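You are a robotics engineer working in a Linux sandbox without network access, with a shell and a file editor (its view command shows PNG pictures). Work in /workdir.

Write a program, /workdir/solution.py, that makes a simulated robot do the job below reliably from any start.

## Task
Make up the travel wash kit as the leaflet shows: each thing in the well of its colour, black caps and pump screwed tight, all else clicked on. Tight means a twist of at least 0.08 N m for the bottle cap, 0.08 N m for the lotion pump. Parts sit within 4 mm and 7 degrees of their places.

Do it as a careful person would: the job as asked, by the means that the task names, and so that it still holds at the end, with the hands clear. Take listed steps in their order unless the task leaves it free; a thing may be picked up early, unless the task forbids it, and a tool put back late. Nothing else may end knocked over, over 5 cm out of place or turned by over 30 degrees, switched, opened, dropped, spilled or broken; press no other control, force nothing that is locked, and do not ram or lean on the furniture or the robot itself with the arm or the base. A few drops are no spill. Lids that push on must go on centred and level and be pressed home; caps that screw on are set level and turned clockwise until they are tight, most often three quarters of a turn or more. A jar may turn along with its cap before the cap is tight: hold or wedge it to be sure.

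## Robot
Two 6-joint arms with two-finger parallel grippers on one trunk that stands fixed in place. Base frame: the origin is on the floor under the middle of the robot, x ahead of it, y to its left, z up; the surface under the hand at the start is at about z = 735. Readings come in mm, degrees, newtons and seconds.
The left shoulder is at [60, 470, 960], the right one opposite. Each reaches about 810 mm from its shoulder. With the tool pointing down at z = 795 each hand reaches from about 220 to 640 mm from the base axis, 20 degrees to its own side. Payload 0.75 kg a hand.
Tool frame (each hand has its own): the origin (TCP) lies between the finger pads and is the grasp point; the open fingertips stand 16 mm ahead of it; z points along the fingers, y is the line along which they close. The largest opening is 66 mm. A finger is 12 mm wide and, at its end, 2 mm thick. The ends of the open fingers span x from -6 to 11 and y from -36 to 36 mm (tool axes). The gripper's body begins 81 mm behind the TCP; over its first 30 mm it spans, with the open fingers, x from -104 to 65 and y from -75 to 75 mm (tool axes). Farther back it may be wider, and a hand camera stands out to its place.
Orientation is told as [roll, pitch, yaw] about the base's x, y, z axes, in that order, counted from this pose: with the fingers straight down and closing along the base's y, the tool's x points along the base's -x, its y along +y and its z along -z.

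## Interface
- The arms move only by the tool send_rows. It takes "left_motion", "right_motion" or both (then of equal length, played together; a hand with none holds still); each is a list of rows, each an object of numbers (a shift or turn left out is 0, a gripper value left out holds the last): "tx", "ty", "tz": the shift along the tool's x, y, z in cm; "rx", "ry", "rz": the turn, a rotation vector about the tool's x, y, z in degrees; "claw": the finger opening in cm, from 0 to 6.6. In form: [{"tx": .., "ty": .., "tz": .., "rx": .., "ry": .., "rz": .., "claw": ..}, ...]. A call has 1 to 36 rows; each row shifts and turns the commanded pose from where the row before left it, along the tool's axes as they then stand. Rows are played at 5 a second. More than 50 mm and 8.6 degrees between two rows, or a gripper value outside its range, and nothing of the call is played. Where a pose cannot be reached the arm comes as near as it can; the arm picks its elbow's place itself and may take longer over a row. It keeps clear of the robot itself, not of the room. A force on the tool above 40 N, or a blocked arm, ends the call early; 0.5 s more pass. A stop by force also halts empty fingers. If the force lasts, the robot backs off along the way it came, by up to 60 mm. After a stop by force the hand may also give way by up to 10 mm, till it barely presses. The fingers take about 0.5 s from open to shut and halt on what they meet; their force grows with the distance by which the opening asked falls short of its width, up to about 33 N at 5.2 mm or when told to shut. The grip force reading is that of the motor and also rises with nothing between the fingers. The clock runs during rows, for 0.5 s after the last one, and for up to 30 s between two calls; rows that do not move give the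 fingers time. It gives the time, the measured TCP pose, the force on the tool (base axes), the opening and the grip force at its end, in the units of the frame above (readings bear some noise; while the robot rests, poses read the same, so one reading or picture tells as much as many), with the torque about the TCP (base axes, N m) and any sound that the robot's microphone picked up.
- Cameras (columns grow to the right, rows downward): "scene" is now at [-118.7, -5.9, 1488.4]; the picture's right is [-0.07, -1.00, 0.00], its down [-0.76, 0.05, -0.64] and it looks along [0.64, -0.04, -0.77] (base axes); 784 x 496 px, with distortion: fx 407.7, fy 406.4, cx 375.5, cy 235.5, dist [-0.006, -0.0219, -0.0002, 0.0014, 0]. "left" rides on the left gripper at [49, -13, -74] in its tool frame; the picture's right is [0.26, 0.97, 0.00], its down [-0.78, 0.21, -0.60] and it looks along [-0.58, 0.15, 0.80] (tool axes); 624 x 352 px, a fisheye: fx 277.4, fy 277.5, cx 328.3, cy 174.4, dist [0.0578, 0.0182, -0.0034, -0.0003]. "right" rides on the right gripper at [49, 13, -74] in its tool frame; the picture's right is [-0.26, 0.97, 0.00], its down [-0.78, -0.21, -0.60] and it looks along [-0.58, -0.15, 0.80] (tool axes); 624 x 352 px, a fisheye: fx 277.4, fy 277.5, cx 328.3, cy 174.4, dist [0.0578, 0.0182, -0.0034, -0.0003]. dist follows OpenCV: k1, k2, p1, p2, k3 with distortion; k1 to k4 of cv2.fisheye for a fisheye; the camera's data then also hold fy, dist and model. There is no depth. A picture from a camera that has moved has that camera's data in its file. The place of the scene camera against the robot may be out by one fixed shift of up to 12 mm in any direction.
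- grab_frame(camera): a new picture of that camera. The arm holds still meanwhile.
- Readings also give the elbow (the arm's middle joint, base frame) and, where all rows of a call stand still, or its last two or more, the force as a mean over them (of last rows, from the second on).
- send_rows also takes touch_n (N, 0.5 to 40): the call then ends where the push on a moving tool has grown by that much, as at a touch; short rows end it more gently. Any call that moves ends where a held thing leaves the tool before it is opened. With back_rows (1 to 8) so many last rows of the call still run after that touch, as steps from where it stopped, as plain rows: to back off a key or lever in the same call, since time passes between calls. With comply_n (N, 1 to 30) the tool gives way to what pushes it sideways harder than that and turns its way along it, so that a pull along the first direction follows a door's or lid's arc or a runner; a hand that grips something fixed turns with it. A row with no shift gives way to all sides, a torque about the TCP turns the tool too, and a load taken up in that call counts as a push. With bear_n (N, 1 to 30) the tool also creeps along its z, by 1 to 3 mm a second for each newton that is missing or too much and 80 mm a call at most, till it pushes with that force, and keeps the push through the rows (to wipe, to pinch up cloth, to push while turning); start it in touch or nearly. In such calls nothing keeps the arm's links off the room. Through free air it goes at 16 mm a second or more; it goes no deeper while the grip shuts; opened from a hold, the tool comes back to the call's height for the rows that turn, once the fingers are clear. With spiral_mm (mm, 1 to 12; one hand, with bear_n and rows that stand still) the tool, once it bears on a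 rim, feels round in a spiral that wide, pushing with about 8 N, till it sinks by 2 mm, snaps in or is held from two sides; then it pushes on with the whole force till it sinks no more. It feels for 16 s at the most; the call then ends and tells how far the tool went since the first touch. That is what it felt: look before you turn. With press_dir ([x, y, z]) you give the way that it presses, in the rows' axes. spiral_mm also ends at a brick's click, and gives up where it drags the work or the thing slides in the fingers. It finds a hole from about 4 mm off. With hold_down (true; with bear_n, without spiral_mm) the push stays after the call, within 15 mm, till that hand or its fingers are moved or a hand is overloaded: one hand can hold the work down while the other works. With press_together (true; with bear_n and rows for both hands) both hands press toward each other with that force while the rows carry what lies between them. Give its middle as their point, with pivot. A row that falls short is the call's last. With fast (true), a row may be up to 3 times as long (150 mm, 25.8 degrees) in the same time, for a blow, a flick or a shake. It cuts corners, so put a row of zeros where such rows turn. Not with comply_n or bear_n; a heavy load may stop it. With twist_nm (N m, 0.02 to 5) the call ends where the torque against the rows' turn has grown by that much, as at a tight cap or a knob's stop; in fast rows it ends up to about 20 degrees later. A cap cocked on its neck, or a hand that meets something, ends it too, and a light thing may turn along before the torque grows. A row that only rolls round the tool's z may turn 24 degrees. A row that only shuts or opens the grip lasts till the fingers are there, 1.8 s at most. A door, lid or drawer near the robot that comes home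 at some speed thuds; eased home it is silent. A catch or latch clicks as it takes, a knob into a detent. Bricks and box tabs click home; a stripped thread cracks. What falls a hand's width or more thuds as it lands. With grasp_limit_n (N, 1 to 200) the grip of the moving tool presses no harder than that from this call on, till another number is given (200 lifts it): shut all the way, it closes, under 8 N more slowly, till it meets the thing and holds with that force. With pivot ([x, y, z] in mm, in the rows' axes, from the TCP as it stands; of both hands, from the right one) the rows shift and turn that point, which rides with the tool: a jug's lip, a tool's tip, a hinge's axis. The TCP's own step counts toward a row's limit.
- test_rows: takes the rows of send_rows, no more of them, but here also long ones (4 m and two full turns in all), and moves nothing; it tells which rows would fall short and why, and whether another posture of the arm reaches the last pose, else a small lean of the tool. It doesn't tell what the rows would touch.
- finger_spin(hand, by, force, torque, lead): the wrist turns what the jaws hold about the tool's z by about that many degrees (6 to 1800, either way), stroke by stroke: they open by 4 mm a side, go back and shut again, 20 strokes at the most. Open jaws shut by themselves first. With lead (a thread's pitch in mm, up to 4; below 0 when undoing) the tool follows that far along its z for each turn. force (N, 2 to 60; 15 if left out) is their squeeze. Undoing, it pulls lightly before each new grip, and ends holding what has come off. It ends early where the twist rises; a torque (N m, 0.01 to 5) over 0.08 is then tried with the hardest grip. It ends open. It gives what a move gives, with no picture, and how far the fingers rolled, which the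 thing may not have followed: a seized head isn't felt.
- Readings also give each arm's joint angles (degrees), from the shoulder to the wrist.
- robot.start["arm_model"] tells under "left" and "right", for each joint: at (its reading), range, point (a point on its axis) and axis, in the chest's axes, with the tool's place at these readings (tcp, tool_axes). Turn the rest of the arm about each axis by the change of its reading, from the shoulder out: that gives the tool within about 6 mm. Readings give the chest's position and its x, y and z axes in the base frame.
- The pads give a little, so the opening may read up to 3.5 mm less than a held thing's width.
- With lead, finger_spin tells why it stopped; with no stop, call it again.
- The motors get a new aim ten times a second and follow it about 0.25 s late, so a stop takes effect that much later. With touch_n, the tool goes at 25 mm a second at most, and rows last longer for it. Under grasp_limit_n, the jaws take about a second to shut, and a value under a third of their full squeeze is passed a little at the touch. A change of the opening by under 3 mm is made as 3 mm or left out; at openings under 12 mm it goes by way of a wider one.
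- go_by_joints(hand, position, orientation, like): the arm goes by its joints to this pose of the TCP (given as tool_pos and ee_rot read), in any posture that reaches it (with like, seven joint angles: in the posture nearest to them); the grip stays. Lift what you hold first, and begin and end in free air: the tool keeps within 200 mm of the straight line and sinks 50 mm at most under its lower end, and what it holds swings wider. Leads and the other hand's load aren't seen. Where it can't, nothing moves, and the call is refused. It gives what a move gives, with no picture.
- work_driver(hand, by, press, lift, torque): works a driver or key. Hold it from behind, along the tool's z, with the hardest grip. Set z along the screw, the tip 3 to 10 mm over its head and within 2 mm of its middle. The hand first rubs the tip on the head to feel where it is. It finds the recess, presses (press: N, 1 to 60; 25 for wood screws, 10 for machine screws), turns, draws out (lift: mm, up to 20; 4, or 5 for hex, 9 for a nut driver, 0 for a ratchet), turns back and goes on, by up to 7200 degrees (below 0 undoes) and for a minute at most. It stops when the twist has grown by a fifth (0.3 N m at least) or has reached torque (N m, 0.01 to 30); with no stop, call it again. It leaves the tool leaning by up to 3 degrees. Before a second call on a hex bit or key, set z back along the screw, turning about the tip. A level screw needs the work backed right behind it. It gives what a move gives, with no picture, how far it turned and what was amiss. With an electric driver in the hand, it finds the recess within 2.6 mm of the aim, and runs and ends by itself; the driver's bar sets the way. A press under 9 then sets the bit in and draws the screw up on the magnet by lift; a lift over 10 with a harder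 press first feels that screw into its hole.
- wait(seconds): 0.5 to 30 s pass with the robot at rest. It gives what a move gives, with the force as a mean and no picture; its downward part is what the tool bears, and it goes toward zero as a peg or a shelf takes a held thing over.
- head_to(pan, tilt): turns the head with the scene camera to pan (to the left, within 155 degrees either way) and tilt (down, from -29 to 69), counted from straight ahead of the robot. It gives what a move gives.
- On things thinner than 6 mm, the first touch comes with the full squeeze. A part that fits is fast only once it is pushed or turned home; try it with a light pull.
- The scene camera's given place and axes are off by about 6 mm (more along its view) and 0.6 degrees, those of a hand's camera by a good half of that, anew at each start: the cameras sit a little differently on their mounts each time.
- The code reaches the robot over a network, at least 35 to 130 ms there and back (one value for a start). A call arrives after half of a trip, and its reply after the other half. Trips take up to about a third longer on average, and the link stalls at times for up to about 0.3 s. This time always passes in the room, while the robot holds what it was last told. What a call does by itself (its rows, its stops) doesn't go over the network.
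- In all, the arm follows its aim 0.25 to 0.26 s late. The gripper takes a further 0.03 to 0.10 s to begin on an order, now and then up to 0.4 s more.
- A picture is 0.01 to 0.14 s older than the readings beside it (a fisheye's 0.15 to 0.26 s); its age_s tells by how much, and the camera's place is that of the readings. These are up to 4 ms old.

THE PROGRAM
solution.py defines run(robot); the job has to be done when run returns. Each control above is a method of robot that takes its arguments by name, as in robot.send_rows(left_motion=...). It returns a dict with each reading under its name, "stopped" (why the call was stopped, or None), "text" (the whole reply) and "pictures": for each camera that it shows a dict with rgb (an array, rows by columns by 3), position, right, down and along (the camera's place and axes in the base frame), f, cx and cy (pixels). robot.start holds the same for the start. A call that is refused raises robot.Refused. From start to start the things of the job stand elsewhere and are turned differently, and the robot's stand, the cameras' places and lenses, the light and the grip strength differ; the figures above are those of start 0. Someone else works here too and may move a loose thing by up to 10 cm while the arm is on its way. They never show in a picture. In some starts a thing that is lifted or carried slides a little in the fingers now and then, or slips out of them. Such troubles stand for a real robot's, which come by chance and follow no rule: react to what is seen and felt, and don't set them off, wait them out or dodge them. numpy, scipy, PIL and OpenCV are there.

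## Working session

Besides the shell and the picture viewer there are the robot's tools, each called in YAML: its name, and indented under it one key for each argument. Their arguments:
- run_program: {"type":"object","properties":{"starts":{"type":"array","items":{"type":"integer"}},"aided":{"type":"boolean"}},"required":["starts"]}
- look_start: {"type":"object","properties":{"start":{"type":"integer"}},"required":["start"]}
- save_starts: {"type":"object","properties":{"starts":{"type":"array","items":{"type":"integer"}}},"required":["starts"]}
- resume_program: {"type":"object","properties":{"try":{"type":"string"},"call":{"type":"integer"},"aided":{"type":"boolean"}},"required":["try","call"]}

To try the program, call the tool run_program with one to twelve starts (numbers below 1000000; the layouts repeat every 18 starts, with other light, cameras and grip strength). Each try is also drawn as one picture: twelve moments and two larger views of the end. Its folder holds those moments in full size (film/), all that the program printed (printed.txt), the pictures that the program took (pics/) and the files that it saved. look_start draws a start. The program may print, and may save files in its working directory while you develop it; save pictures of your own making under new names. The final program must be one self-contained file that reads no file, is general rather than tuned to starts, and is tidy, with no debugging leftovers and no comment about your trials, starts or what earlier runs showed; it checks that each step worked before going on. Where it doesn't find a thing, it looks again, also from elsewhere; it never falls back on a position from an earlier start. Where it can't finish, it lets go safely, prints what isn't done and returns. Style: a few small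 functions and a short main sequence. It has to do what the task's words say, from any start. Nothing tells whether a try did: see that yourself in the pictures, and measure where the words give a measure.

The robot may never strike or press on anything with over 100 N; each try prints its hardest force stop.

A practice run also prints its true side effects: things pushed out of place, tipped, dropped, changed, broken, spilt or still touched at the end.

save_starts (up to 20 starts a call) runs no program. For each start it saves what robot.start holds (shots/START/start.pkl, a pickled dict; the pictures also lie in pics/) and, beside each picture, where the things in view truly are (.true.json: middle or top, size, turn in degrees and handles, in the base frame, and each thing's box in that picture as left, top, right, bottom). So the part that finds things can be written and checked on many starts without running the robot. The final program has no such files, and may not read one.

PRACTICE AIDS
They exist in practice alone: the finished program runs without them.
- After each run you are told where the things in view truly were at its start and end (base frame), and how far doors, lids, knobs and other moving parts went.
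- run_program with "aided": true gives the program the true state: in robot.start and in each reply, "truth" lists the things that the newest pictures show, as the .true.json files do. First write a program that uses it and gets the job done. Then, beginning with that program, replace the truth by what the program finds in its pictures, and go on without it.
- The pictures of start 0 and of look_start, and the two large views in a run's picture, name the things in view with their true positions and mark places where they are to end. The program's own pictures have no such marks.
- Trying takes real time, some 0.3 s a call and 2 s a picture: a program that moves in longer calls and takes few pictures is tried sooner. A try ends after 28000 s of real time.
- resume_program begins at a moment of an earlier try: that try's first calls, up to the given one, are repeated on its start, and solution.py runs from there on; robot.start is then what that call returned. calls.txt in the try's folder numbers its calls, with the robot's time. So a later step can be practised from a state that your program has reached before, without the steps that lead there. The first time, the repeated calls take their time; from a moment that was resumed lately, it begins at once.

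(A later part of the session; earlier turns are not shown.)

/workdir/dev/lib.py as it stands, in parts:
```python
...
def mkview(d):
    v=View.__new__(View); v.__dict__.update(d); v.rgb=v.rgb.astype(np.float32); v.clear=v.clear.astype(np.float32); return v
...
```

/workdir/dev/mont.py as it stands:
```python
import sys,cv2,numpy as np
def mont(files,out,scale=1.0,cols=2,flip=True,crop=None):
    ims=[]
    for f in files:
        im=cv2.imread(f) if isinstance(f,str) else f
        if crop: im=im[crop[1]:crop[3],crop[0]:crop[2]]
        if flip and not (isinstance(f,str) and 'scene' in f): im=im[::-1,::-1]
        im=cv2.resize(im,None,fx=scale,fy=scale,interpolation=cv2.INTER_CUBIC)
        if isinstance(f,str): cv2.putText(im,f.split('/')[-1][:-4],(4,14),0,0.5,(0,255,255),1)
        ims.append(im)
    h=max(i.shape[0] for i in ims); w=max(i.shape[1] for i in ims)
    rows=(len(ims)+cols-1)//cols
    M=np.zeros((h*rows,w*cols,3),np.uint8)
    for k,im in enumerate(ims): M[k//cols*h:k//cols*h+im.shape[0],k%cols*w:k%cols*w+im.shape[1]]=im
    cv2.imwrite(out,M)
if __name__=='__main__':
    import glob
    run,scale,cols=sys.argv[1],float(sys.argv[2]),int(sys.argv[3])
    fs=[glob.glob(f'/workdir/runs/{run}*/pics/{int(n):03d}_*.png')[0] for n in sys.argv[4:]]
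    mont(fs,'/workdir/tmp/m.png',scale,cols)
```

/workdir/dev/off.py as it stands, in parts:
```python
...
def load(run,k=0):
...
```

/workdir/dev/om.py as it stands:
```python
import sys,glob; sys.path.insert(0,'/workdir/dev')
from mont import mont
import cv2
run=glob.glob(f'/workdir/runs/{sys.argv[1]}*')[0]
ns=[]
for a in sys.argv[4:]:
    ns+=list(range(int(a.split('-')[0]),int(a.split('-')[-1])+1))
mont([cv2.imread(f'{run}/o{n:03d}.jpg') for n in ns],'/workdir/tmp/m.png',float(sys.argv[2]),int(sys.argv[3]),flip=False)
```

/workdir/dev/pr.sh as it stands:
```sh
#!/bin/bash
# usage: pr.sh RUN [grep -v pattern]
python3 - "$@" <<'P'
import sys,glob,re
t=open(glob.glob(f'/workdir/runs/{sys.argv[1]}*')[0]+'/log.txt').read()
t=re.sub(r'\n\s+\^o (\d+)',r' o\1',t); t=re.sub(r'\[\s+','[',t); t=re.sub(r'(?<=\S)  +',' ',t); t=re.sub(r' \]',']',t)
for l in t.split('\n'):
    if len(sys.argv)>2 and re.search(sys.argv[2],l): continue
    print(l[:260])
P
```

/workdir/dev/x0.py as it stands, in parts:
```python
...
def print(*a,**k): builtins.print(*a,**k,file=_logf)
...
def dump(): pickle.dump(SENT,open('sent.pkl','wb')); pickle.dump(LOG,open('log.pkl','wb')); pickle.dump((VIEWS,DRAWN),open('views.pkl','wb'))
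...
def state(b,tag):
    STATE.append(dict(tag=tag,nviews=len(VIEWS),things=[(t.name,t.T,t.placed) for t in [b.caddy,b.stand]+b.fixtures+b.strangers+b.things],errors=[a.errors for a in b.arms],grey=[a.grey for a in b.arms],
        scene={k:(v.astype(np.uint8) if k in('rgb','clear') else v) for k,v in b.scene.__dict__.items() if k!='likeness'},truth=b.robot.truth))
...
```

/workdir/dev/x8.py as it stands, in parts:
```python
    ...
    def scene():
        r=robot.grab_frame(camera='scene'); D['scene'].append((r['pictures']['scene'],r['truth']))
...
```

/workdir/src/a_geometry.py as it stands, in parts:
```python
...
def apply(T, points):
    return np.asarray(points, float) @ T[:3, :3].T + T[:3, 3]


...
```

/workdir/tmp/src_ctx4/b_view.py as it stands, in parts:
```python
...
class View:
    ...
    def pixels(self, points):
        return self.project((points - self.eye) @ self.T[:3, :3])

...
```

```bash
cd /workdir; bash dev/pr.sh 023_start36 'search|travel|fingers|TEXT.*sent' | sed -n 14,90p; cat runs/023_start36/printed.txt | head
```

```text
   errors left [-0.01 -0.11 -0.26 -0.32 -1.77 3.12 0.02 0. 0.06 1.35 -0.61 2.76 -0.4 0.06 0.1] 6
   errors right [-0.11 -0.21 0.01 0.31 -1.58 1.21 0.03 -0.01 -0.09 2.01 -0.66 -3.18 -0. 0.11 0.11] 6
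   misfit 0.4524167463499797 1.3076150020468371
===== day cream pot t 129.4 call 84 real 116
      caddy [-0.03 -0.02 0.] [0.02 0.01 0.05] 0.94 332
  plan day cream pot 4.3 right 12 w 38 53 54 28 [434.71 7.03 751.03] True
      see day cream pot [0.07 2.11 1.32] [0.7 -0.33 0.] 0.96 129 o0
      glide miss [0.25 -0.16 -0.18] drift [0.17 -0.11 -0.12] [-1. 1. -1. 1. -1. -1.]
      see day cream pot [-1. 1.67 1.55] [0.83 0.03 0.] 0.92 123 o1
      glide miss [1.06 -0.32 -0.32] drift [0.91 -0.33 -0.35] [-1. 1. -1. 1. -1. -1.]
      see day cream pot [-0.63 1.51 1.23] [0.82 -0.09 -0.] 0.92 124 o2
      glide miss [-0.02 -0.82 0.09] drift [0.89 -0.9 -0.28] [-1. 1. -1. 1. -1. -1.]
      TEXT 97 heard: crack
      caddy [-0.02 -0. 0.01] [-0.02 0. -0.06] 0.94 331
  plan day cream pot 4.2 right 12 w 38 53 54 28 [434.78 7.06 751.01] True
      see day cream pot [2.07 1.15 -4.14] [-0.41 0.11 0.] 0.75 99 o3
      glide miss [0.04 -0.53 -0.3] drift [0.03 -0.37 -0.21] [-1. 1. -1. 1. -1. -1.]
      see day cream pot [2.09 2.24 -4.31] [-0.3 -0.02 0.] 0.71 94 o4
      glide miss [0.91 -2.08 -0.08] drift [0.66 -1.83 -0.27] [-1. 1. -1. 1. -1. -1.]
      see day cream pot [1.97 1.92 -4.17] [-0.66 0.84 0.] 0.7 95 o5
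      glide miss [-0.87 1.21 0.41] drift [0.06 -0.99 0.02] [-1. 1. -1. 1. -1. -1.]
      caddy [0. -0.01 -0.01] [0. 0. -0.01] 0.94 332
  plan day cream pot 4.4 right 18 w 38 53 72 37 [434.79 7.06 751.01] True
      see day cream pot [1.81 2.29 -1.94] [0.08 -0. -0.] 0.74 97 o6
      glide miss [0.08 0.69 1.58] drift [0.05 0.48 1.11] [1. 1. -1. 1. -1. -1.]
      see day cream pot [-0.72 2.8 -0.66] [-0.24 0.15 0.] 0.7 92 o7
      glide miss [-0.66 -0.69 -1.89] drift [-0.4 0. -0.22] [1. 1. -1. 1. -1. -1.]
      see day cream pot [-0.15 2.81 -0.43] [-0.09 0.24 -0.] 0.65 87 o8
      glide miss [-1.02 0.06 -0.49] drift [-1.12 0.04 -0.56] [1. 1. -1. 1. -1. -1.]
      caddy [0. 0. -0.] [0. 0. -0.01] 0.94 332
  plan day cream pot 4.3 right 18 w 38 53 72 37 [434.8 7.06 751.01] True
      see day cream pot [2.77 0.35 -2.41] [-0.04 0.01 -0.] 0.77 102 o9
      glide miss [0.49 -0.36 0.1] drift [0.34 -0.25 0.07] [1. 1. -1. 1. -1. -1.]
      see day cream pot [0.4 0.94 -1.49] [-0.16 0.02 -0.] 0.71 95 o10
      glide miss [0.03 -0.09 -1.06] drift [0.37 -0.32 -0.68] [1. 1. -1. 1. -1. -1.]
      see day cream pot [0.71 0.55 -0.34] [0.03 0.3 0.] 0.63 84 o11
      glide miss [-1.6 0.43 0.72] drift [-0.76 -0.02 -0.17] [1. 1. -1. 1. -1. -1.]
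      caddy [0. 0.01 0.] [-0. -0. 0.01] 0.94 333
  plan day cream pot 4.4 right 18 w 38 53 72 37 [434.79 7.07 751.01] True
      see day cream pot [1.16 0.37 -2.41] [-0.24 -0.18 -0.] 0.76 99 o12
      glide miss [-0.42 -0.74 -0.61] drift [-0.29 -0.51 -0.43] [1. 1. -1. 1. -1. -1.]
      see day cream pot [-0.6 1.13 -2.01] [-0.16 -0.24 0.] 0.77 101 o13
      glide miss [0.22 0.39 0.65] drift [-0.13 -0.24 0.03] [1. 1. -1. 1. -1. -1.]
      see day cream pot [-0.62 0.91 -0.22] [0.16 0.05 -0.] 0.62 82 o14
      glide miss [-0.89 0.46 -0.32] drift [-0.76 0.08 -0.19] [1. 1. -1. 1. -1. -1.]
      caddy [-0. -0.01 0.] [0. 0. -0.] 0.94 331
  plan day cream pot 4.4 right 18 w 38 53 72 37 [434.79 7.06 751.01] True
      see day cream pot [3. 0.14 -1.82] [-0.07 -0.18 -0.] 0.76 100 o15
      glide miss [-0.38 -0.83 -1.17] drift [-0.27 -0.58 -0.82] [1. 1. -1. 1. -1. -1.]
      see day cream pot [0.45 0.89 -1.02] [-0.2 0.13 0.] 0.71 95 o16
      glide miss [0.05 1.24 0.08] drift [-0.23 0.28 -0.76] [1. 1. -1. 1. -1. -1.]
      see day cream pot [0.82 0.31 0.1] [0.1 -0.04 0.] 0.64 85 o17
      glide miss [-0.6 1.16 -0.17] drift [-0.65 1.09 -0.88] [1. 1. -1. 1. -1. -1.]
===== night cream pot t 281.4 call 174 real 229
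      caddy [-0. -0. 0.] [-0.02 -0. -0.07] 0.94 333
  plan night cream pot 3.6 right 6 w 38 53 54 19 [436.15 -48.89 751.01] True
      see night cream pot [0.38 0.39 0.17] [0.1 -0.24 0.] 0.9 122 o18
      glide miss [0.42 -0.37 -0.6] drift [0.29 -0.26 -0.42] [-1. 1. 1. -1. -1. -1.]
      see night cream pot [0.23 0.71 0.27] [0.14 -0.53 -0.] 0.87 118 o19
      glide miss [0.55 -0.42 0.84] drift [0.68 -0.55 0.17] [-1. 1. -1. -1. -1. 1.]
      see night cream pot [0.14 0.79 0.8] [0.09 -0.49 0.] 0.88 118 o20
      glide miss [1.06 0.32 0.25] drift [1.42 -0.32 0.34] [-1. 1. -1. -1. -1. 1.]
   gripped t 300.1 p [283.75 -155.92 769.45] err [1.14 0.13 0.05] [0.18 -0.22 -0.04] F [-4.02 -6.05 4.45] M [0.12 -0.01 -0.02] w 36.7 33.3 
      see night cream pot [0.24 0.12 -0.32] [-0. 0.19 0.14] 0.94 100 o21
      see night cream pot [0.04 0. -0.08] [0.02 -0.02 -0.25] 0.91 96 o22
      caddy [0.26 -0.02 -0.36] [0.04 -0.02 0.12] 1.0 271
      glide miss [0.68 -0.89 -0.41] drift [0.48 -0.62 -0.28] [-1. 1. 1. -1. -1. -1.]
      see night cream pot [-0.07 0.13 -0.03] [0.19 0.08 -0.09] 0.88 94 o23
      caddy [-0.04 -0.2 -0.13] [-0.01 0.01 0.07] 1.0 258
      glide miss [-1.14 -1.43 -4.74] drift [-0.32 -1.62 -3.6] [-1. 1. 1. -1. -1. -1.]
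      glide miss [-0.24 -0.76 -1.52] drift [-0.49 -2.15 -4.67] [-1. 1. 1. -1. -1. -1.]
      glide miss [0.19 0.28 -0.03] drift [-0.35 -1.96 -4.69] [-1. 1. 1. -1. -1. -1.]
   down 11 t 314.0 p [440.15 -47.27 798.51] err [0.88 0.69 12.47] [-0.32 0.26 0.02] F [-0.8 1. 3.] M [-0.15 0.26 -0.04] w 36.7 33.2 
   down 4 t 315.6 p [440.76 -47.27 794.36] err [1.49 0.69 8.31] [0. -0.05 0.13] F [1.5 2.1 3.9] M [-0.25 0.29 -0.01] w 36.7 33.2 
      #o 24 blocked
      see night cream pot [-0.03 0.07 -0.05] [0.12 0.06 -0.12] 0.9 96 o25
      caddy [0.44 0.86 0.01] [0.02 -0.03 -0.47] 1.0 262
```

```bash
cd /workdir && python3 dev/om.py 023_start36 0.8 4 2 5 20 21 23 24 25 26; for S in 36 38 40 42; do echo == $S; grep -n "crack\|gripped" runs/023_start$S/log.txt | head -4 | cut -c1-200; grep "^[a-z].*: " runs/023_start$S/log.txt | uniq -c | head -30; done
```

```text
== 36
89:      TEXT 97 heard: crack
175:   gripped t 300.1 p [ 283.75 -155.92  769.45] err [1.14 0.13 0.05] [ 0.18 -0.22 -0.04] F [-4.02 -6.05  4.45] M [ 0.12 -0.01 -0.02] w 36.7 33.3 
292:   gripped t 428.6 p [ 283.54 -155.02  769.18] err [ 1.18  0.87 -0.29] [ 0.34 -0.43 -0.04] F [-1.98 -2.98  3.6 ] M [-0.27  0.12  0.  ] w 36.7 33.2 
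415:   gripped t 569.0 p [ 283.29 -155.39  769.75] err [ 1.37 -0.13  0.56] [ 0.18 -0.39 -0.46] F [-3.53 -5.52  3.32] M [ 0.12 -0.02 -0.05] w 35.9 32.7 
      6 day cream pot: the fingers did not close on it
      4 night cream pot: it does not go into its seat
      2 night cream pot: no grip reaches both it and its place
      6 toothbrush handle: it does not go into its seat
      6 lip balm: it does not go into its seat
     12 pot lid: no grip reaches both it and its place
      1 toothbrush head: it is not where it was
      1 brush cover: it is not where it was
      5 brush cover: it is nowhere to be seen
== 38
89:      TEXT 97 heard: crack
177:   gripped t 351.4 p [282.07 210.79 771.43] err [-1.22 -0.35 -0.67] [ 0.15 -0.16 -0.27] F [-2.08  0.47  4.7 ] M [-0.06 -0.3   0.15] w 35.8 32.9 
299:   gripped t 509.4 p [285.64 207.06 772.6 ] err [ 1.11 -1.71  0.45] [ 0.04 -0.31 -0.14] F [-4.05  3.5   4.02] M [ 0.05  0.09 -0.08] w 35.8 32.6 
416:   gripped t 656.6 p [287.2  208.05 772.63] err [ 0.27 -0.15  0.31] [ 0.25 -0.6   0.34] F [-3.88  3.37  4.53] M [ 0.02  0.09 -0.12] w 36.7 32.5 
      3 day cream pot: the fingers did not close on it
      3 day cream pot: it is not where it was
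      3 night cream pot: it does not go into its seat
      1 night cream pot: out of reach
      2 night cream pot: no grip reaches both it and its place
      6 toothbrush handle: no grip reaches both it and its place
      6 lip balm: it does not go into its seat
      1 toothbrush head: it is not where it was
      5 toothbrush head: it is nowhere to be seen
      1 brush cover: it is not home
      1 brush cover: it is not in its place
      4 brush cover: it is nowhere to be seen
== 40
100:      TEXT 108 heard: crack
181:   gripped t 392.0 p [322.47  95.24 770.21] err [ 1.67 -0.18  0.22] [-0.23 -0.24  0.02] F [-3.28  5.13  3.64] M [0.27 0.06 0.08] w 36.6 33.1 
304:   gripped t 541.9 p [320.88  91.79 770.92] err [ 0.98 -2.01  0.97] [-0.18 -0.35  0.05] F [-4.31  6.41  3.43] M [-0.08 -0.04  0.03] w 36.9 33.3 
424:   gripped t 686.8 p [321.21  94.01 769.55] err [ 0.66  0.06 -0.55] [0.14 0.04 0.03] F [-4.43  5.98  4.12] M [0.3  0.02 0.04] w 36.0 33.0 
      1 day cream pot: it is not where it was
      1 day cream pot: the fingers did not close on it
      4 day cream pot: it is not where it was
      3 night cream pot: it does not go into its seat
      1 night cream pot: out of reach
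      2 night cream pot: no grip reaches both it and its place
      6 toothbrush handle: no grip reaches both it and its place
      6 lip balm: no grip reaches both it and its place
     12 pot lid: no grip reaches both it and its place
      4 toothbrush head: it is not where it was
      1 toothbrush head: it is not home
      1 toothbrush head: it is not where it was
      1 brush cover: it is not where it was
      5 brush cover: it is nowhere to be seen
== 42
179:   gripped t 347.8 p [ 376.66 -158.81  770.45] err [2.04 1.07 0.57] [ 0.29 -0.28 -0.04] F [-2.11 -2.31  2.8 ] M [-0.03  0.11 -0.05] w 36.8 31.5 
202:   gripped t 385.7 p [ 312.53 -114.54  771.69] err [ 0.9  -0.44 -0.17] [0.19 0.07 0.17] F [-6.84 16.91  3.42] M [-0.28 -0.09 -0.01] w 36.8 30.6 
322:   gripped t 526.8 p [ 311.96 -116.95  772.5 ] err [-0.72 -0.68  0.75] [-0.09  0.26 -0.15] F [-7.74 17.92  2.89] M [-0.29 -0.06  0.  ] w 36.8 31.1 
443:   gripped t 668.0 p [ 312.95 -118.87  772.27] err [-0.59 -0.18  0.44] [0.17 0.17 0.02] F [-6.54 15.21  2.85] M [-0.28 -0.12 -0.01] w 36.6 30.7 
      2 day cream pot: the fingers did not close on it
      1 day cream pot: it is not where it was
      3 day cream pot: the fingers did not close on it
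      3 night cream pot: it does not go into its seat
      1 night cream pot: out of reach
      1 night cream pot: the fingers did not close on it
      1 night cream pot: it does not go into its seat
      6 toothbrush handle: it does not go into its seat
      4 lip balm: it does not go into its seat
      1 lip balm: out of reach
      1 lip balm: it does not go into its seat
      1 pot lid: it is not home
      1 pot lid: it is not in its place
      4 pot lid: it is nowhere to be seen
      2 pot lid: it is not home
      1 pot lid: it is not in its place
      3 pot lid: it is nowhere to be seen
      1 toothbrush head: the fingers did not close on it
      1 toothbrush head: it is not where it was
      4 toothbrush head: it is nowhere to be seen
      1 brush cover: it is not home
      1 brush cover: it is not in its place
      4 brush cover: it is nowhere to be seen
```

View /workdir/tmp/m.png

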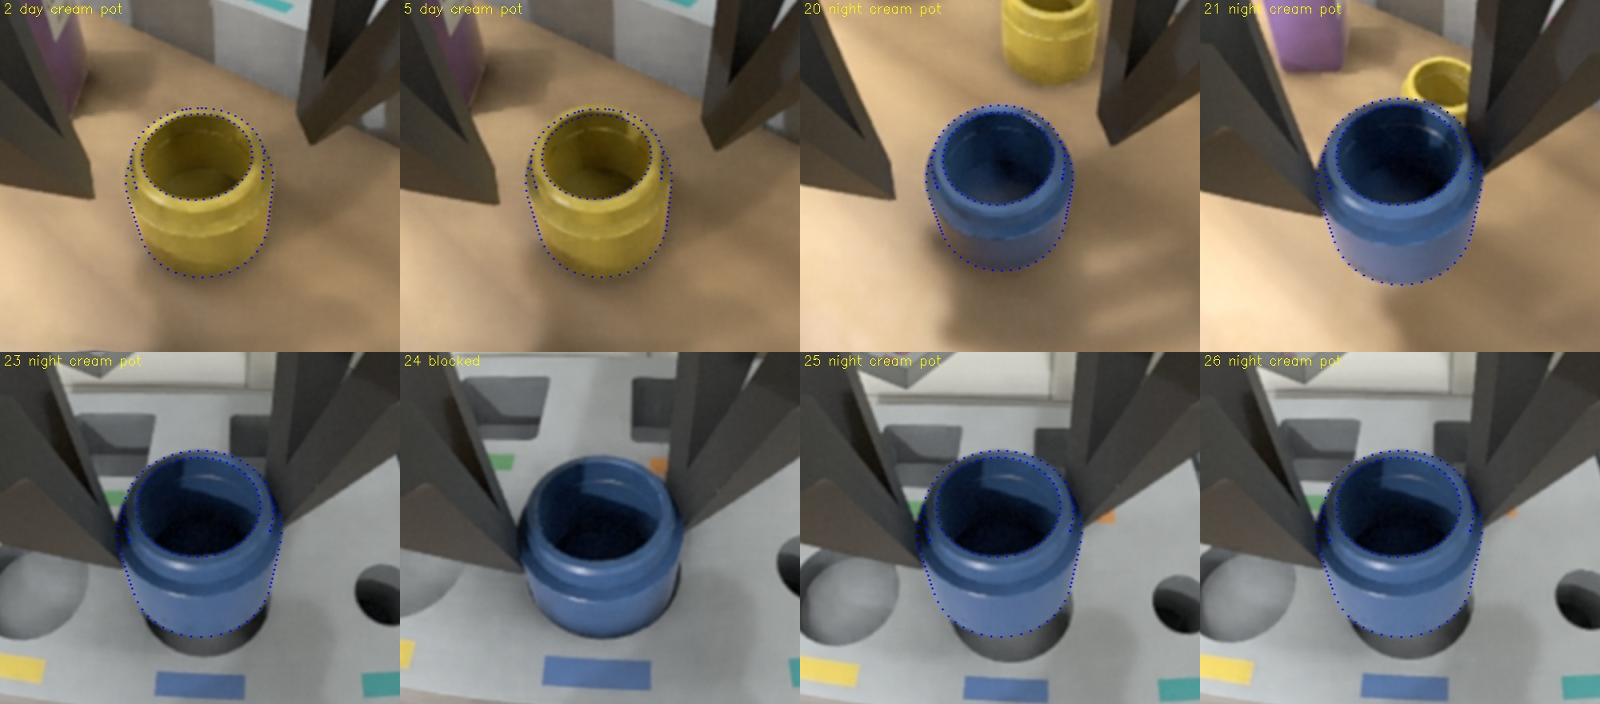

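```bash
cd /workdir && python3 - <<'E'
import pickle,glob,numpy as np
np.set_printoptions(precision=1,suppress=True,linewidth=200)
for S in (36,38,40,42):
    P=pickle.load(open(f'runs/023_start{S}/state.pkl','rb'))
    print(S,[(t['name'][:9],t['size']) for t in P['start']['truth'] if any(w in t['name'] for w in ('pot','balm','handle'))])
    se=pickle.load(open(f'runs/023_start{S}/sent.pkl','rb'))
    w=[round(s[6],1) for s in se]; print([x for i,x in enumerate(w) if x<52 and (i==0 or abs(w[i-1]-x)>.5)][:20])
print(P['start']['truth'][4])
E
sed -n 92,100p runs/023_start36/calls.txt | cut -c1-250; bash dev/pr.sh 023_start42 'search|travel|glide|caddy \[|  see' | awk '/===== toothbrush handle/,/===== lip/' | head -24;  bash dev/pr.sh 023_start42 'search|travel|glide|caddy \[|  see' | awk '/===== lip/,/===== pot/' | head -14
```

```text
36 [('day cream', [38.0, 38.0, 31.0]), ('night cre', [38.0, 38.0, 31.0]), ('toothbrus', [20.0, 20.0, 71.0]), ('lip balm', [20.0, 20.0, 62.0]), ('pot lid', [39.0, 39.0, 11.0]), ('pot lid', [39.0, 39.0, 11.0])]
[40.0, 40.0, 31.5, 43.2, 31.2, 43.2, 32.2, 44.2, 32.0, 44.2, 32.0, 43.9, 32.0, 44.2, 36.7, 36.7, 36.1, 35.9, 35.9, 34.8]
38 [('day cream', [38.0, 38.0, 31.0]), ('night cre', [38.0, 38.0, 31.0]), ('toothbrus', [20.0, 20.0, 71.0]), ('lip balm', [20.0, 20.0, 62.0]), ('pot lid', [39.0, 39.0, 11.0]), ('pot lid', [39.0, 39.0, 11.0])]
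[40.0, 40.0, 31.1, 43.1, 30.2, 42.3, 29.7, 41.4, 35.8, 35.8, 36.7, 36.4, 34.4, 18.5, 35.3, 47.3, 35.0, 18.8, 35.3, 47.3]
40 [('day cream', [38.0, 38.0, 31.0]), ('night cre', [38.0, 38.0, 31.0]), ('toothbrus', [20.0, 20.0, 71.0]), ('lip balm', [20.0, 20.0, 62.0]), ('pot lid', [39.0, 39.0, 11.0]), ('pot lid', [39.0, 39.0, 11.0])]
[39.9, 51.9, 39.9, 51.9, 30.3, 42.9, 36.6, 36.9, 36.0, 36.6, 27.9, 39.9, 27.9, 39.9, 27.9, 39.9, 27.9, 39.9, 27.9, 11.7]
42 [('day cream', [38.0, 38.0, 31.0]), ('night cre', [38.0, 38.0, 31.0]), ('toothbrus', [20.0, 20.0, 71.0]), ('lip balm', [20.0, 20.0, 62.0]), ('pot lid', [39.0, 39.0, 11.0]), ('pot lid', [39.0, 39.0, 11.0])]
[40.0, 40.0, 32.2, 44.2, 32.2, 44.2, 32.4, 44.4, 32.2, 44.2, 31.8, 43.8, 36.8, 36.8, 36.8, 36.6, 36.4, 35.8, 47.6, 35.6]
{'name': 'day cream pot', 'centre': [305.0, 97.0, 750.0], 'size': [38.0, 38.0, 31.0], 'yaw': -72.0, 'tilt': 0, 'foot_top_z': [735.0, 766.0]}
92 158.8 s send_rows
93 158.9 s grab_frame
94 160.9 s send_rows
95 161.0 s grab_frame
96 162.4 s send_rows
97 163.8 s send_rows
98 165.4 s send_rows
99 167.3 s send_rows
100 171.4 s send_rows
===== toothbrush handle t 1185.2 call 736 real 1109
  plan toothbrush handle 6.6 right 6 w 20 35 36 12 [291.75 -24.28 717.84] True
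   gripped t 1204.1 p [405.33 -237.29 798.92] err [1.01 2.16 0.89] [0.37 -0.14 0.06] F [-4.39 -2.24 3.37] M [-0.19 0.27 0.] w 18.4 31.0 
   down 21 t 1225.2 p [251.87 -22.7 1036.82] err [-75.07 6.56 200.49] [-8.13 -15.16 5.36] F [2.7 11.9 2.] M [-0.19 0.13 -0.11] w 18.4 31.2 
      #o 154 blocked
   down 21 t 1252.8 p [248.54 -22.3 1038.14] err [-76.79 6.53 201.39] [-8.49 -15.28 3.48] F [3.4 15.8 3.7] M [-0.27 0.17 -0.07] w 18.4 31.6 
      #o 157 blocked
   down 21 t 1280.3 p [249.86 -22.19 1037.73] err [-76.95 7.14 201.06] [-8.81 -15.21 3.86] F [3.7 17.1 3.7] M [-0.26 0.05 -0.12] w 18.4 31.0 
      #o 160 blocked
   down 21 t 1308.1 p [247.96 -21.59 1036.31] err [-76.73 6.76 199.64] [-8.82 -15.25 3.11] F [3.7 17.9 3.6] M [-0.25 0.07 -0.11] w 18.4 31.1 
      #o 163 blocked
   down 21 t 1335.7 p [247.3 -21.59 1037.18] err [-78.01 7.1 200.38] [-9.15 -15.28 2.85] F [3.3 17.8 3.9] M [-0.24 0.12 -0.16] w 18.4 30.7 
      #o 166 blocked
   down 21 t 1363.2 p [249.99 -23.29 1036.78] err [-77.89 6.37 200.08] [-9.35 -15.18 3.63] F [4.2 15. 3.7] M [-0.2 0.08 -0.12] w 18.4 30.8 
      #o 169 blocked
   down 21 t 1391.2 p [246.28 -21.89 1035.79] err [-77.6 5.95 199.19] [-9.18 -15.13 2.73] F [4.1 17.8 3.7] M [-0.25 0.06 -0.14] w 18.4 30.6 
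      #o 172 blocked
toothbrush handle: it does not go into its seat
   down 9 t 1410.1 p [404.63 -239.71 806.96] err [-0.77 -1. 8.35] [-0.12 0.39 0.01] F [-0.5 -0.2 4.] M [-0.21 0.23 0.02] w 18.4 30.9 
   down 3 t 1411.7 p [405.51 -238.98 801.77] err [0.1 -0.27 3.17] [-0.08 0.3 -0.02] F [1. 0.5 3.8] M [-0.18 0.24 0.01] w 18.4 30.9 
   down -3 t 1413.2 p [406.31 -238.69 798.81] err [0.9 0.02 0.2] [0.26 -0.2 -0.05] F [-0.9 -0.4 11.4] M [-0.36 0.36 0.] w 18.4 30.6 
  plan toothbrush handle 6.6 right 6 w 20 35 36 12 [291.75 -24.28 717.84] True
   gripped t 1437.0 p [406.73 -238.32 798.32] err [1.54 0.5 0.25] [0.33 -0.22 -0.45] F [-3.67 -2.24 3.15] M [-0.21 0.21 0.01] w 18.4 30.8 
   down 21 t 1458.0 p [244.21 -22.8 1037.59] err [-74.46 4.79 202.67] [-9.51 -14.18 2.77] F [2.8 14.8 4.8] M [-0.3 -0.01 -0.17] w 18.4 31.1 
===== lip balm t 2586.9 call 1390 real 2240
  plan lip balm 0.7 right 6 w 20 35 54 -10 [314.37 -129.17 716.69] True
   gripped t 2606.0 p [392.49 -64.55 797.73] err [0.66 1.28 1.21] [0.33 -0.15 -0.3] F [-3.87 -4.36 3.16] M [-0.3 0.1 0.02] w 18.4 31.1 
   down 21 t 2624.2 p [249.52 -103.59 1049.05] err [-90.83 28.71 210.63] [-3.85 -20.3 8.53] F [1.9 10.6 3.1] M [-0.29 0.01 -0.17] w 18.4 30.9 
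      #o 322 blocked
   down 21 t 2652.8 p [254.59 -105.19 1047.92] err [-85.37 27.03 209.38] [-4.01 -19.82 11.4] F [2.2 9. 3.] M [-0.22 0.11 -0.15] w 18.4 31.4 
      #o 325 blocked
   down 21 t 2680.9 p [255.19 -104.47 1048.08] err [-85.54 28.05 209.42] [-3.71 -19.75 11.78] F [3.1 10.1 2.6] M [-0.23 0.17 -0.17] w 18.4 30.7 
      #o 328 blocked
   down 21 t 2709.9 p [247.01 -104.23 1050.25] err [-91.23 27.84 211.59] [-2.97 -20.61 6.69] F [2.5 11.3 3.4] M [-0.27 -0.04 -0.14] w 18.4 31.1 
      #o 331 blocked
   down 21 t 2738.3 p [260.7 -103.77 1047.14] err [-79.74 28.67 208.56] [-3.95 -19.35 14.9] F [1.8 8.6 2.5] M [-0.25 0.15 -0.17] w 18.4 31.2 
      #o 334 blocked
   down 21 t 2767.5 p [265.42 -103.75 1044.82] err [-78.06 29.22 206.27] [-4.21 -19.35 17.29] F [0.1 1.9 4.4] M [-0.23 0.15 -0.18] w 18.4 30.7 Traceback (most recent call last):
  File "<stdin>", line 6, in <module>
BrokenPipeError: [Errno 32] Broken pipe
```

```bash
cd /workdir && python3 - <<'E'
import pickle,glob,numpy as np
np.set_printoptions(precision=3,suppress=False,linewidth=200)
for S in (36,42):
    P=pickle.load(open(f'runs/023_start{S}/state.pkl','rb'))
    print(S,[(s['tag'][:8],f"{np.linalg.det(s['things'][0][1][:3,:3])-1:.0e}") for s in P['states']])
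E
for S in 36 38 40 42; do echo == $S; bash dev/pr.sh 023_start$S 'search|travel|glide|caddy \[|  see' 2>/dev/null | awk '/===== night/,/===== tooth/' | grep "down 4\|down -3" | head -3 | cut -c1-120; done; bash dev/pr.sh 023_start36 'search|travel|glide|caddy \[|  see' 2>/dev/null| awk '/===== toothbrush handle/,/===== lip/' | head -8 | cut -c1-150; ls shots 2>/dev/null | head -3; python3 -c "
import json,glob
f=sorted(glob.glob('/workdir/shots/*/pics/*scene.true.json')+glob.glob('/workdir/start0/pics/*scene.true.json'))[0]; d=json.load(open(f)); print(f, type(d), d.keys() if isinstance(d,dict) else d[0])"
```

```text
36 [('set up', '0e+00'), ('day crea', '0e+00'), ('night cr', '-1e-14'), ('toothbru', '-1e+00'), ('lip balm', '-1e+00'), ('pot lid', '-1e+00'), ('pot lid', '-1e+00'), ('toothbru', '-1e+00'), ('brush co', '-1e+00'), ('end', '-1e+00')]
42 [('set up', '0e+00'), ('day crea', '0e+00'), ('night cr', '6e-15'), ('toothbru', '3e+01'), ('lip balm', '3e+01'), ('pot lid', '3e+01'), ('pot lid', '9e+02'), ('toothbru', '9e+02'), ('brush co', '9e+02'), ('end', '9e+02')]
== 36
   down 4 t 315.6 p [440.76 -47.27 794.36] err [1.49 0.69 8.31] [0. -0.05 0.13] F [1.5 2.1 3.9] M [-0.25 0.29 -0.01] w 3
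   down 4 t 327.9 p [439.96 -47.36 789.56] err [0.1 -0.26 3.42] [0. 0.02 0.11] F [-5.9 -6.6 3.7] M [-0.14 0.16 -0.06] w 
   down -3 t 329.4 p [440.96 -47.07 789.29] err [1.1 0.03 3.15] [0.2 -0.22 0.02] F [-0.9 -1.5 11.3] M [-0.47 0.34 -0.12]
== 38
   down 4 t 372.9 p [429.64 -78.16 789.46] err [1. -0.49 3.61] [0.4 0.23 -0.19] F [-4.5 6.2 3.5] M [0.2 0.16 0.09] w 35.
   down -3 t 374.3 p [430.94 -79.66 789.16] err [2.3 -1.99 3.31] [0.07 -0.16 -0.25] F [-10.7 19.7 7.3] M [0.2 0.1 0.06] 
   down 4 t 386.8 p [429.05 -77.4 790.92] err [0.18 1.01 5.1] [0.32 0.15 -0.03] F [-3.1 6.8 3.5] M [0.22 0.14 0.08] w 35
== 40
   down 4 t 408.3 p [477.16 25.31 792.73] err [0.21 -0.69 6.1] [0.39 0.46 -0.18] F [-1.9 2.7 3.2] M [0.2 0.24 0.06] w 36
   down -3 t 409.9 p [478.17 24.82 790.15] err [1.22 -1.18 3.52] [0.25 0.19 -0.17] F [-1.7 1.9 7.1] M [0.26 0.3 0.05] w 
   down 4 t 423.1 p [476.27 26.12 791.85] err [0.03 -0.02 5.11] [-0.07 -0.11 -0.16] F [1.8 -2.7 3.1] M [0.2 0.25 0.01] w
== 42
   down -3 t 361.1 p [313.72 -110.91 769.9] err [-0.11 0.45 -0.58] [-0.07 -0.06 0.08] F [-0.9 -1.4 7.3] M [-0.23 0.22 0.
   down 4 t 402.2 p [475.23 32.52 794.12] err [0.51 -1.08 6.86] [0.24 0.19 -0.33] F [-1.5 1.5 3.9] M [0.22 0.25 0.06] w 
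   down -3 t 403.8 p [475.63 32.12 790.82] err [0.91 -1.47 3.57] [0.26 0.06 -0.39] F [-5.7 6.3 8.] M [0.25 0.29 0.02] w 
===== toothbrush handle t 798.1 call 577 real 808
  plan toothbrush handle 5.8 right 36 w 20 35 144 -12 [468.66 -65.53 730.68] True
   gripped t 817.9 p [259.83 -305.56 798.75] err [0.05 0.11 -0.67] [0.05 -0.14 -0.06] F [2.33 -0.49 3.85] M [0.06 0.24 0.11] w 18.7 32.9 
   down 21 t 838.1 p [469.08 -64.33 848.76] err [0.53 -0.01 31.17] [36.95 15.49 -86.18] F [-14. -14.5 -0.8] M [0.17 -0.22 0.02] w 18.7 32.4 
      #o 128 blocked
   down 21 t 852.4 p [468.28 -64.83 846.16] err [-0.26 -0.5 28.51] [36.95 15.64 -86.45] F [5.5 5.7 2.7] M [-0.24 0.24 0.01] w 18.7 33.3 
      #o 131 blocked
   down 21 t 867.2 p [469.08 -65.13 846.34] err [0.19 0.35 28.92] [37.07 15.06 -87.4] F [5.6 5.6 3.4] M [-0.27 0.2 -0.01] w 18.7 33.0 
0
1
10
/workdir/shots/0/pics/000_scene.true.json <class 'dict'> dict_keys(['time_s', 'things'])
```

View /workdir/start0/pics/000_scene.png

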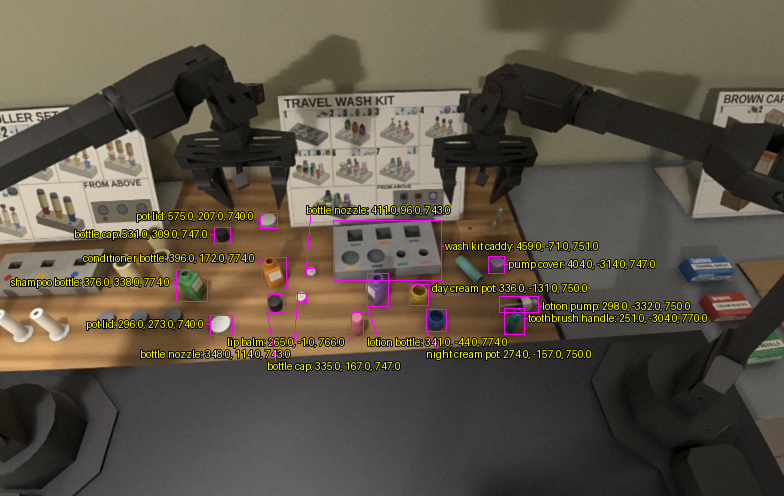

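```bash
cd /workdir && for S in 36 38 40 42; do echo == $S; bash dev/pr.sh 023_start$S 'search|travel|glide|caddy \[' 2>/dev/null | awk '/===== toothbrush head/,/===== brush/' | head -9 | cut -c1-170;  bash dev/pr.sh 023_start$S 'search|travel|glide|caddy \[' 2>/dev/null | awk '/===== brush/,/END/' | head -12 | cut -c1-170; done
```

```text
== 36
===== toothbrush head t 2609.9 call 1697 real 2368
  plan toothbrush head 4.8 right 6 w 13 28 -89 -74 [257.9 -306.37 806.86] True
      see toothbrush head [3.13 -2.12 -2.48] [-0.98 -0.41 -2.95] 0.6 85 o434
      see toothbrush head [5.73 0.64 -4.84] [1.23 -1.24 -1.31] 0.7 95 o435
      see toothbrush head [4.66 0.2 -3.56] [0.61 0.06 4.39] 0.5 70 o436
toothbrush head: it is not where it was
  plan toothbrush head 4.8 right 6 w 13 28 -89 -74 [257.9 -306.37 806.86] True
      see toothbrush head [2.3 -1.33 -1.3] [-0.63 -0.39 -3.64] 0.64 92 o437
      see toothbrush head [3.21 -0.06 -3.2] [1.11 -0.35 -0.5] 0.6 82 o438
===== brush cover t 2683.6 call 1743 real 2417
      TEXT 1744 stops so far: 1, the hardest at 49 N
      TEXT 1745 stops so far: 1, the hardest at 49 N
      TEXT 1747 stops so far: 1, the hardest at 49 N
      TEXT 1748 stops so far: 1, the hardest at 49 N
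      TEXT 1749 stops so far: 1, the hardest at 49 N
      see brush cover [0. 0. 0.] [0. 0. 0.] 0.0 0 o448
brush cover: it is not where it was
      TEXT 1751 stops so far: 1, the hardest at 49 N
      TEXT 1752 stops so far: 1, the hardest at 49 N
      TEXT 1753 stops so far: 1, the hardest at 49 N
      TEXT 1754 stops so far: 1, the hardest at 49 N
== 38
===== toothbrush head t 2119.2 call 1226 real 1819
  plan toothbrush head 4.9 right 0 w 13 28 -93 -27 [362.41 -374.72 804.44] True
      see toothbrush head [-0.03 -3.01 -1.34] [-1.36 0.71 -1.97] 0.67 96 o287
      see toothbrush head [0.5 -1.74 -1.65] [-0.52 0.33 1.77] 0.59 81 o288
      see toothbrush head [0.02 -1.75 -0.18] [-0.84 -0.05 -3.68] 0.49 72 o289
toothbrush head: it is not where it was
toothbrush head: it is nowhere to be seen
toothbrush head: it is nowhere to be seen
toothbrush head: it is nowhere to be seen
===== brush cover t 2380.8 call 1394 real 1993
      see brush cover [-4.36 -0.81 1.14] [0.93 -2.19 0.12] 0.88 108 o290
   open? [0.78 0.84]
  plan brush cover 5.2 right 72 w 22 37 -157 -45 [362.48 -374.72 796.44] True
      see brush cover [-0.48 0.92 1.1] [0.14 -0.34 0.89] 0.93 100 o291
      see brush cover [-0.27 -0.1 0.98] [0.01 -0.04 0.06] 0.89 108 o292
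      see brush cover [0.45 0.4 -0.09] [-0.13 0.31 -0.27] 0.86 105 o293
   gripped t 2445.0 p [286.87 -120.44 760.62] err [0.55 0.76 0.3] [0.17 0.06 0.28] F [-3.31 -5.22 4.27] M [-0.18 0.02 -0.07] w 21.3 33.7 
      see brush cover [0.48 0.13 -0.3] [-0.22 0.25 -0.38] 0.87 83 o294
      see brush cover [0.03 0.25 0.1] [0.27 0.03 0.02] 0.86 80 o295
      see toothbrush handle [0. 0. 0.] [0. 0. -0.] 0.0 0 o296
      see brush cover [0.07 0.21 0.3] [0.36 0.09 -0.05] 0.91 85 o297
== 40
===== toothbrush head t 866.0 call 598 real 886
  plan toothbrush head 5.3 right 12 w 13 28 -95 -148 [397.47 18.83 805.65] True
      see toothbrush head [2.43 1.1 -3.3] [1.72 0.1 0.94] 0.6 78 o99
      see toothbrush head [3.26 3.63 -5.03] [2.51 -0.71 1.04] 0.65 94 o100
      see toothbrush head [2.35 2.64 -4.52] [2.01 0.19 -0.54] 0.54 80 o101
toothbrush head: it is not where it was
  plan toothbrush head 5.3 right 12 w 13 28 -94 -148 [397.47 18.83 805.65] True
      see toothbrush head [-1.29 -0.59 -1.37] [1.31 -0.38 1.11] 0.57 65 o102
      see toothbrush head [-0.56 1.03 -3.61] [0.78 0.87 -1.1] 0.51 74 o103
===== brush cover t 1179.3 call 773 real 1086
      see brush cover [0. 0. 0.] [0. 0. 0.] 0.0 0 o124
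brush cover: it is not where it was
brush cover: it is nowhere to be seen
brush cover: it is nowhere to be seen
brush cover: it is nowhere to be seen
brush cover: it is nowhere to be seen
brush cover: it is nowhere to be seen
END t 1475.2 real 1251
== 42
===== toothbrush head t 4584.2 call 2430 real 3765
      TEXT 2431 stops so far: 3, the hardest at 40 N
      TEXT 2432 stops so far: 3, the hardest at 40 N
      TEXT 2434 stops so far: 3, the hardest at 40 N
      TEXT 2435 stops so far: 3, the hardest at 40 N
      TEXT 2436 stops so far: 3, the hardest at 40 N
      TEXT 2438 stops so far: 3, the hardest at 40 N
      TEXT 2439 stops so far: 3, the hardest at 40 N
      TEXT 2440 stops so far: 3, the hardest at 40 N
===== brush cover t 4894.3 call 2632 real 3975
      TEXT 2633 stops so far: 3, the hardest at 40 N
      TEXT 2634 stops so far: 3, the hardest at 40 N
      TEXT 2636 stops so far: 3, the hardest at 40 N
      TEXT 2637 stops so far: 3, the hardest at 40 N
      TEXT 2638 stops so far: 3, the hardest at 40 N
      TEXT 2640 stops so far: 3, the hardest at 40 N
      TEXT 2641 stops so far: 3, the hardest at 40 N
      TEXT 2642 stops so far: 3, the hardest at 40 N
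      TEXT 2644 stops so far: 3, the hardest at 40 N
      TEXT 2645 stops so far: 3, the hardest at 40 N
      TEXT 2646 stops so far: 3, the hardest at 40 N
```

```bash
cd /workdir && cat > dev/om2.py <<'E'
# om2.py scale cols RUN:n-m ...
import sys,glob; sys.path.insert(0,'/workdir/dev')
from mont import mont
import cv2
ims=[]
for a in sys.argv[3:]:
    r,ns=a.split(':'); run=glob.glob(f'/workdir/runs/*_start{r}')[-1] if r.isdigit() else glob.glob(f'/workdir/runs/{r}*')[0]
    if r.isdigit(): run=sorted(glob.glob(f'/workdir/runs/*_start{r}'))[-1]
    for n in ns.split(','):
        ims+=[cv2.imread(f'{run}/o{k:03d}.jpg') for k in range(int(n.split('-')[0]),int(n.split('-')[-1])+1)]
mont(ims,'/workdir/tmp/m.png',float(sys.argv[1]),int(sys.argv[2]),flip=False)
E
python3 dev/om2.py 0.9 4 36:434-436 38:287-290 40:101
```

```text
(no output)
```

View /workdir/tmp/m.png

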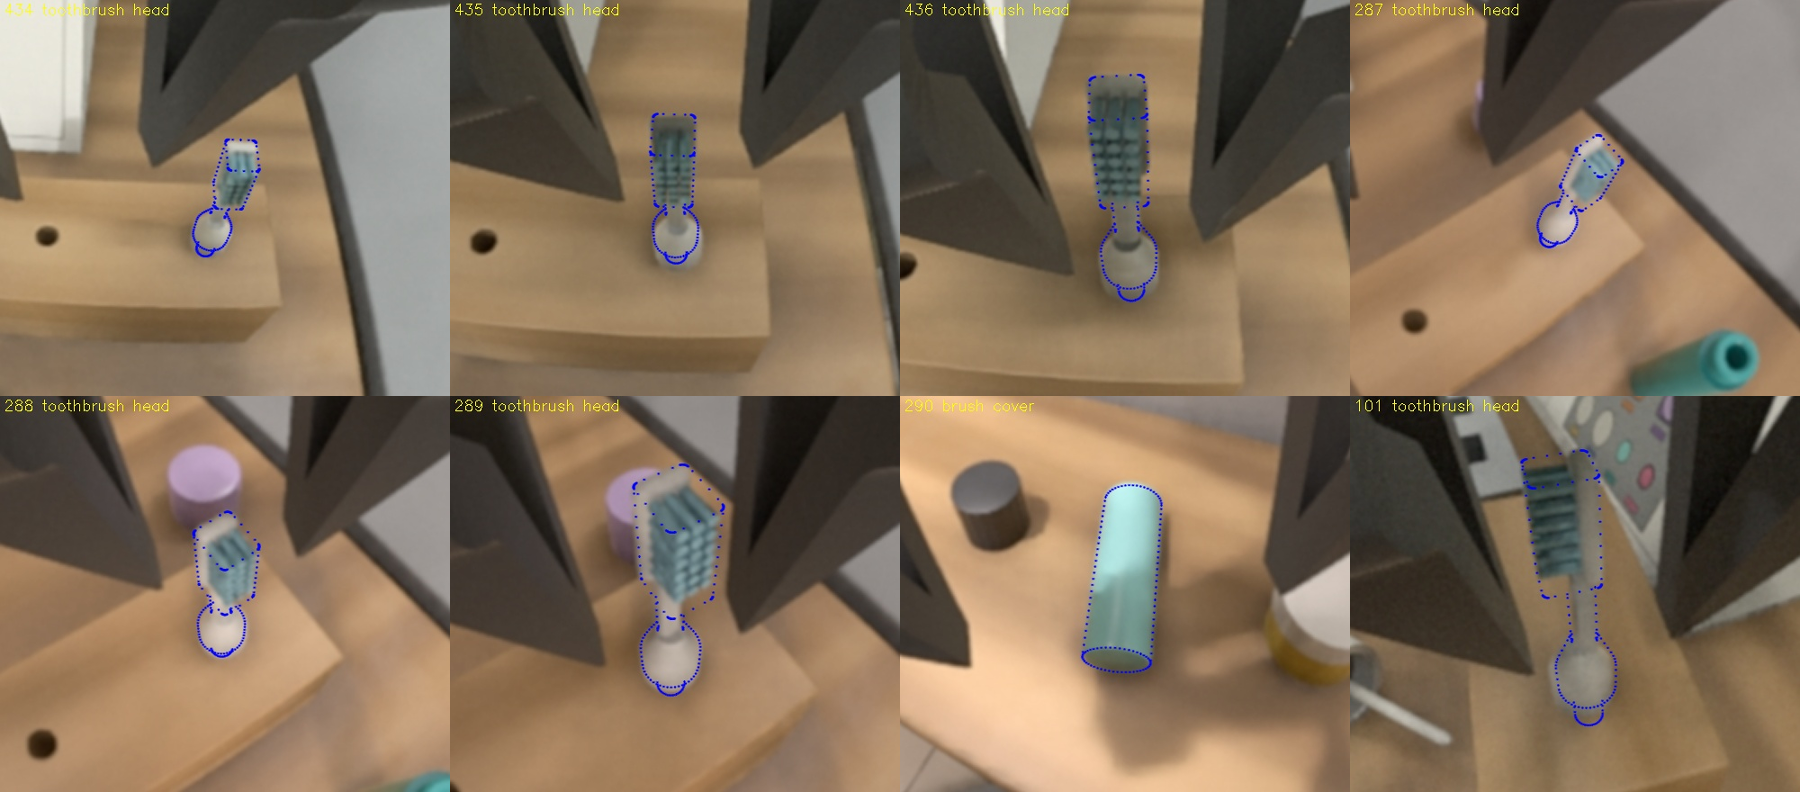

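```bash
cd /workdir && cat > dev/h1.py <<'E'
import sys,pickle; sys.path.insert(0,'/workdir/dev')
from off import *
SETS={}
for S in (36,38,40,42):
    run=f'/workdir/runs/023_start{S}'; V,D=pickle.load(open(run+'/views.pkl','rb')); P=pickle.load(open(run+'/state.pkl','rb'))
    d=[x for x in D if x[1]=='toothbrush head'][:6]
    print(S,[(x[0],x[2][:3,3].round(1)) for x in d][:3],{str(t) for s in P['states'] for t in s['truth'] if 'head' in t['name']})
    st=P['states'][0]['things']
    SETS[S]=([mkview(V[x[0]]) for x in d],d[1][2],st[1][1])
pickle.dump({S:([v.__dict__ for v in vs],T,St) for S,(vs,T,St) in SETS.items()},open('/workdir/tmp/head.pkl','wb'))
pics=[]
for S,(vs,T,_) in SETS.items():
    for v in vs[1:3]:
        c=v.pixels(apply(T,25*Z)).astype(int); im=np.clip((v.rgb[...,::-1]/255)**.7*255,0,255).astype(np.uint8)
        im=cv2.copyMakeBorder(im,80,80,45,45,0)[c[1]:c[1]+160,c[0]:c[0]+90]
        pics.append(cv2.resize(im[::-1,::-1],None,fx=4,fy=4,interpolation=cv2.INTER_CUBIC))
mont(pics,'/workdir/tmp/m.png',.65,8,flip=False)
E
python3 dev/h1.py; python3 - <<'E'
import pickle,glob
for f in sorted(glob.glob('/workdir/tmp/sv*.pkl'))[:9]:
    D=pickle.load(open(f,'rb')); print({str(t) for tr in D['hand_truth'] for t in tr if 'head' in t['name'] or 'cover' in t['name'] and 'pump' not in t['name']})
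E
```

```text
36 [(452, array([ 490.1, -324.9,  784.2])), (453, array([ 492.7, -322.2,  781.8])), (454, array([ 491.6, -322.6,  783.1]))] set()
38 [(311, array([ 433.8, -367.4,  785.7])), (312, array([ 434.3, -366.1,  785.4])), (313, array([ 433.9, -366.1,  786.9]))] set()
40 [(134, array([ 548. , -234.3,  784.9])), (135, array([ 548.8, -231.8,  783.2])), (136, array([ 547.9, -232.8,  783.7]))] set()
42 [(592, array([ 544.2, -257.8,  787.5])), (593, array([ 548.7, -256.5,  784.1])), (594, array([ 550.8, -257.3,  784. ]))] set()
set()
set()
set()
set()
set()
set()
set()
set()
set()
```

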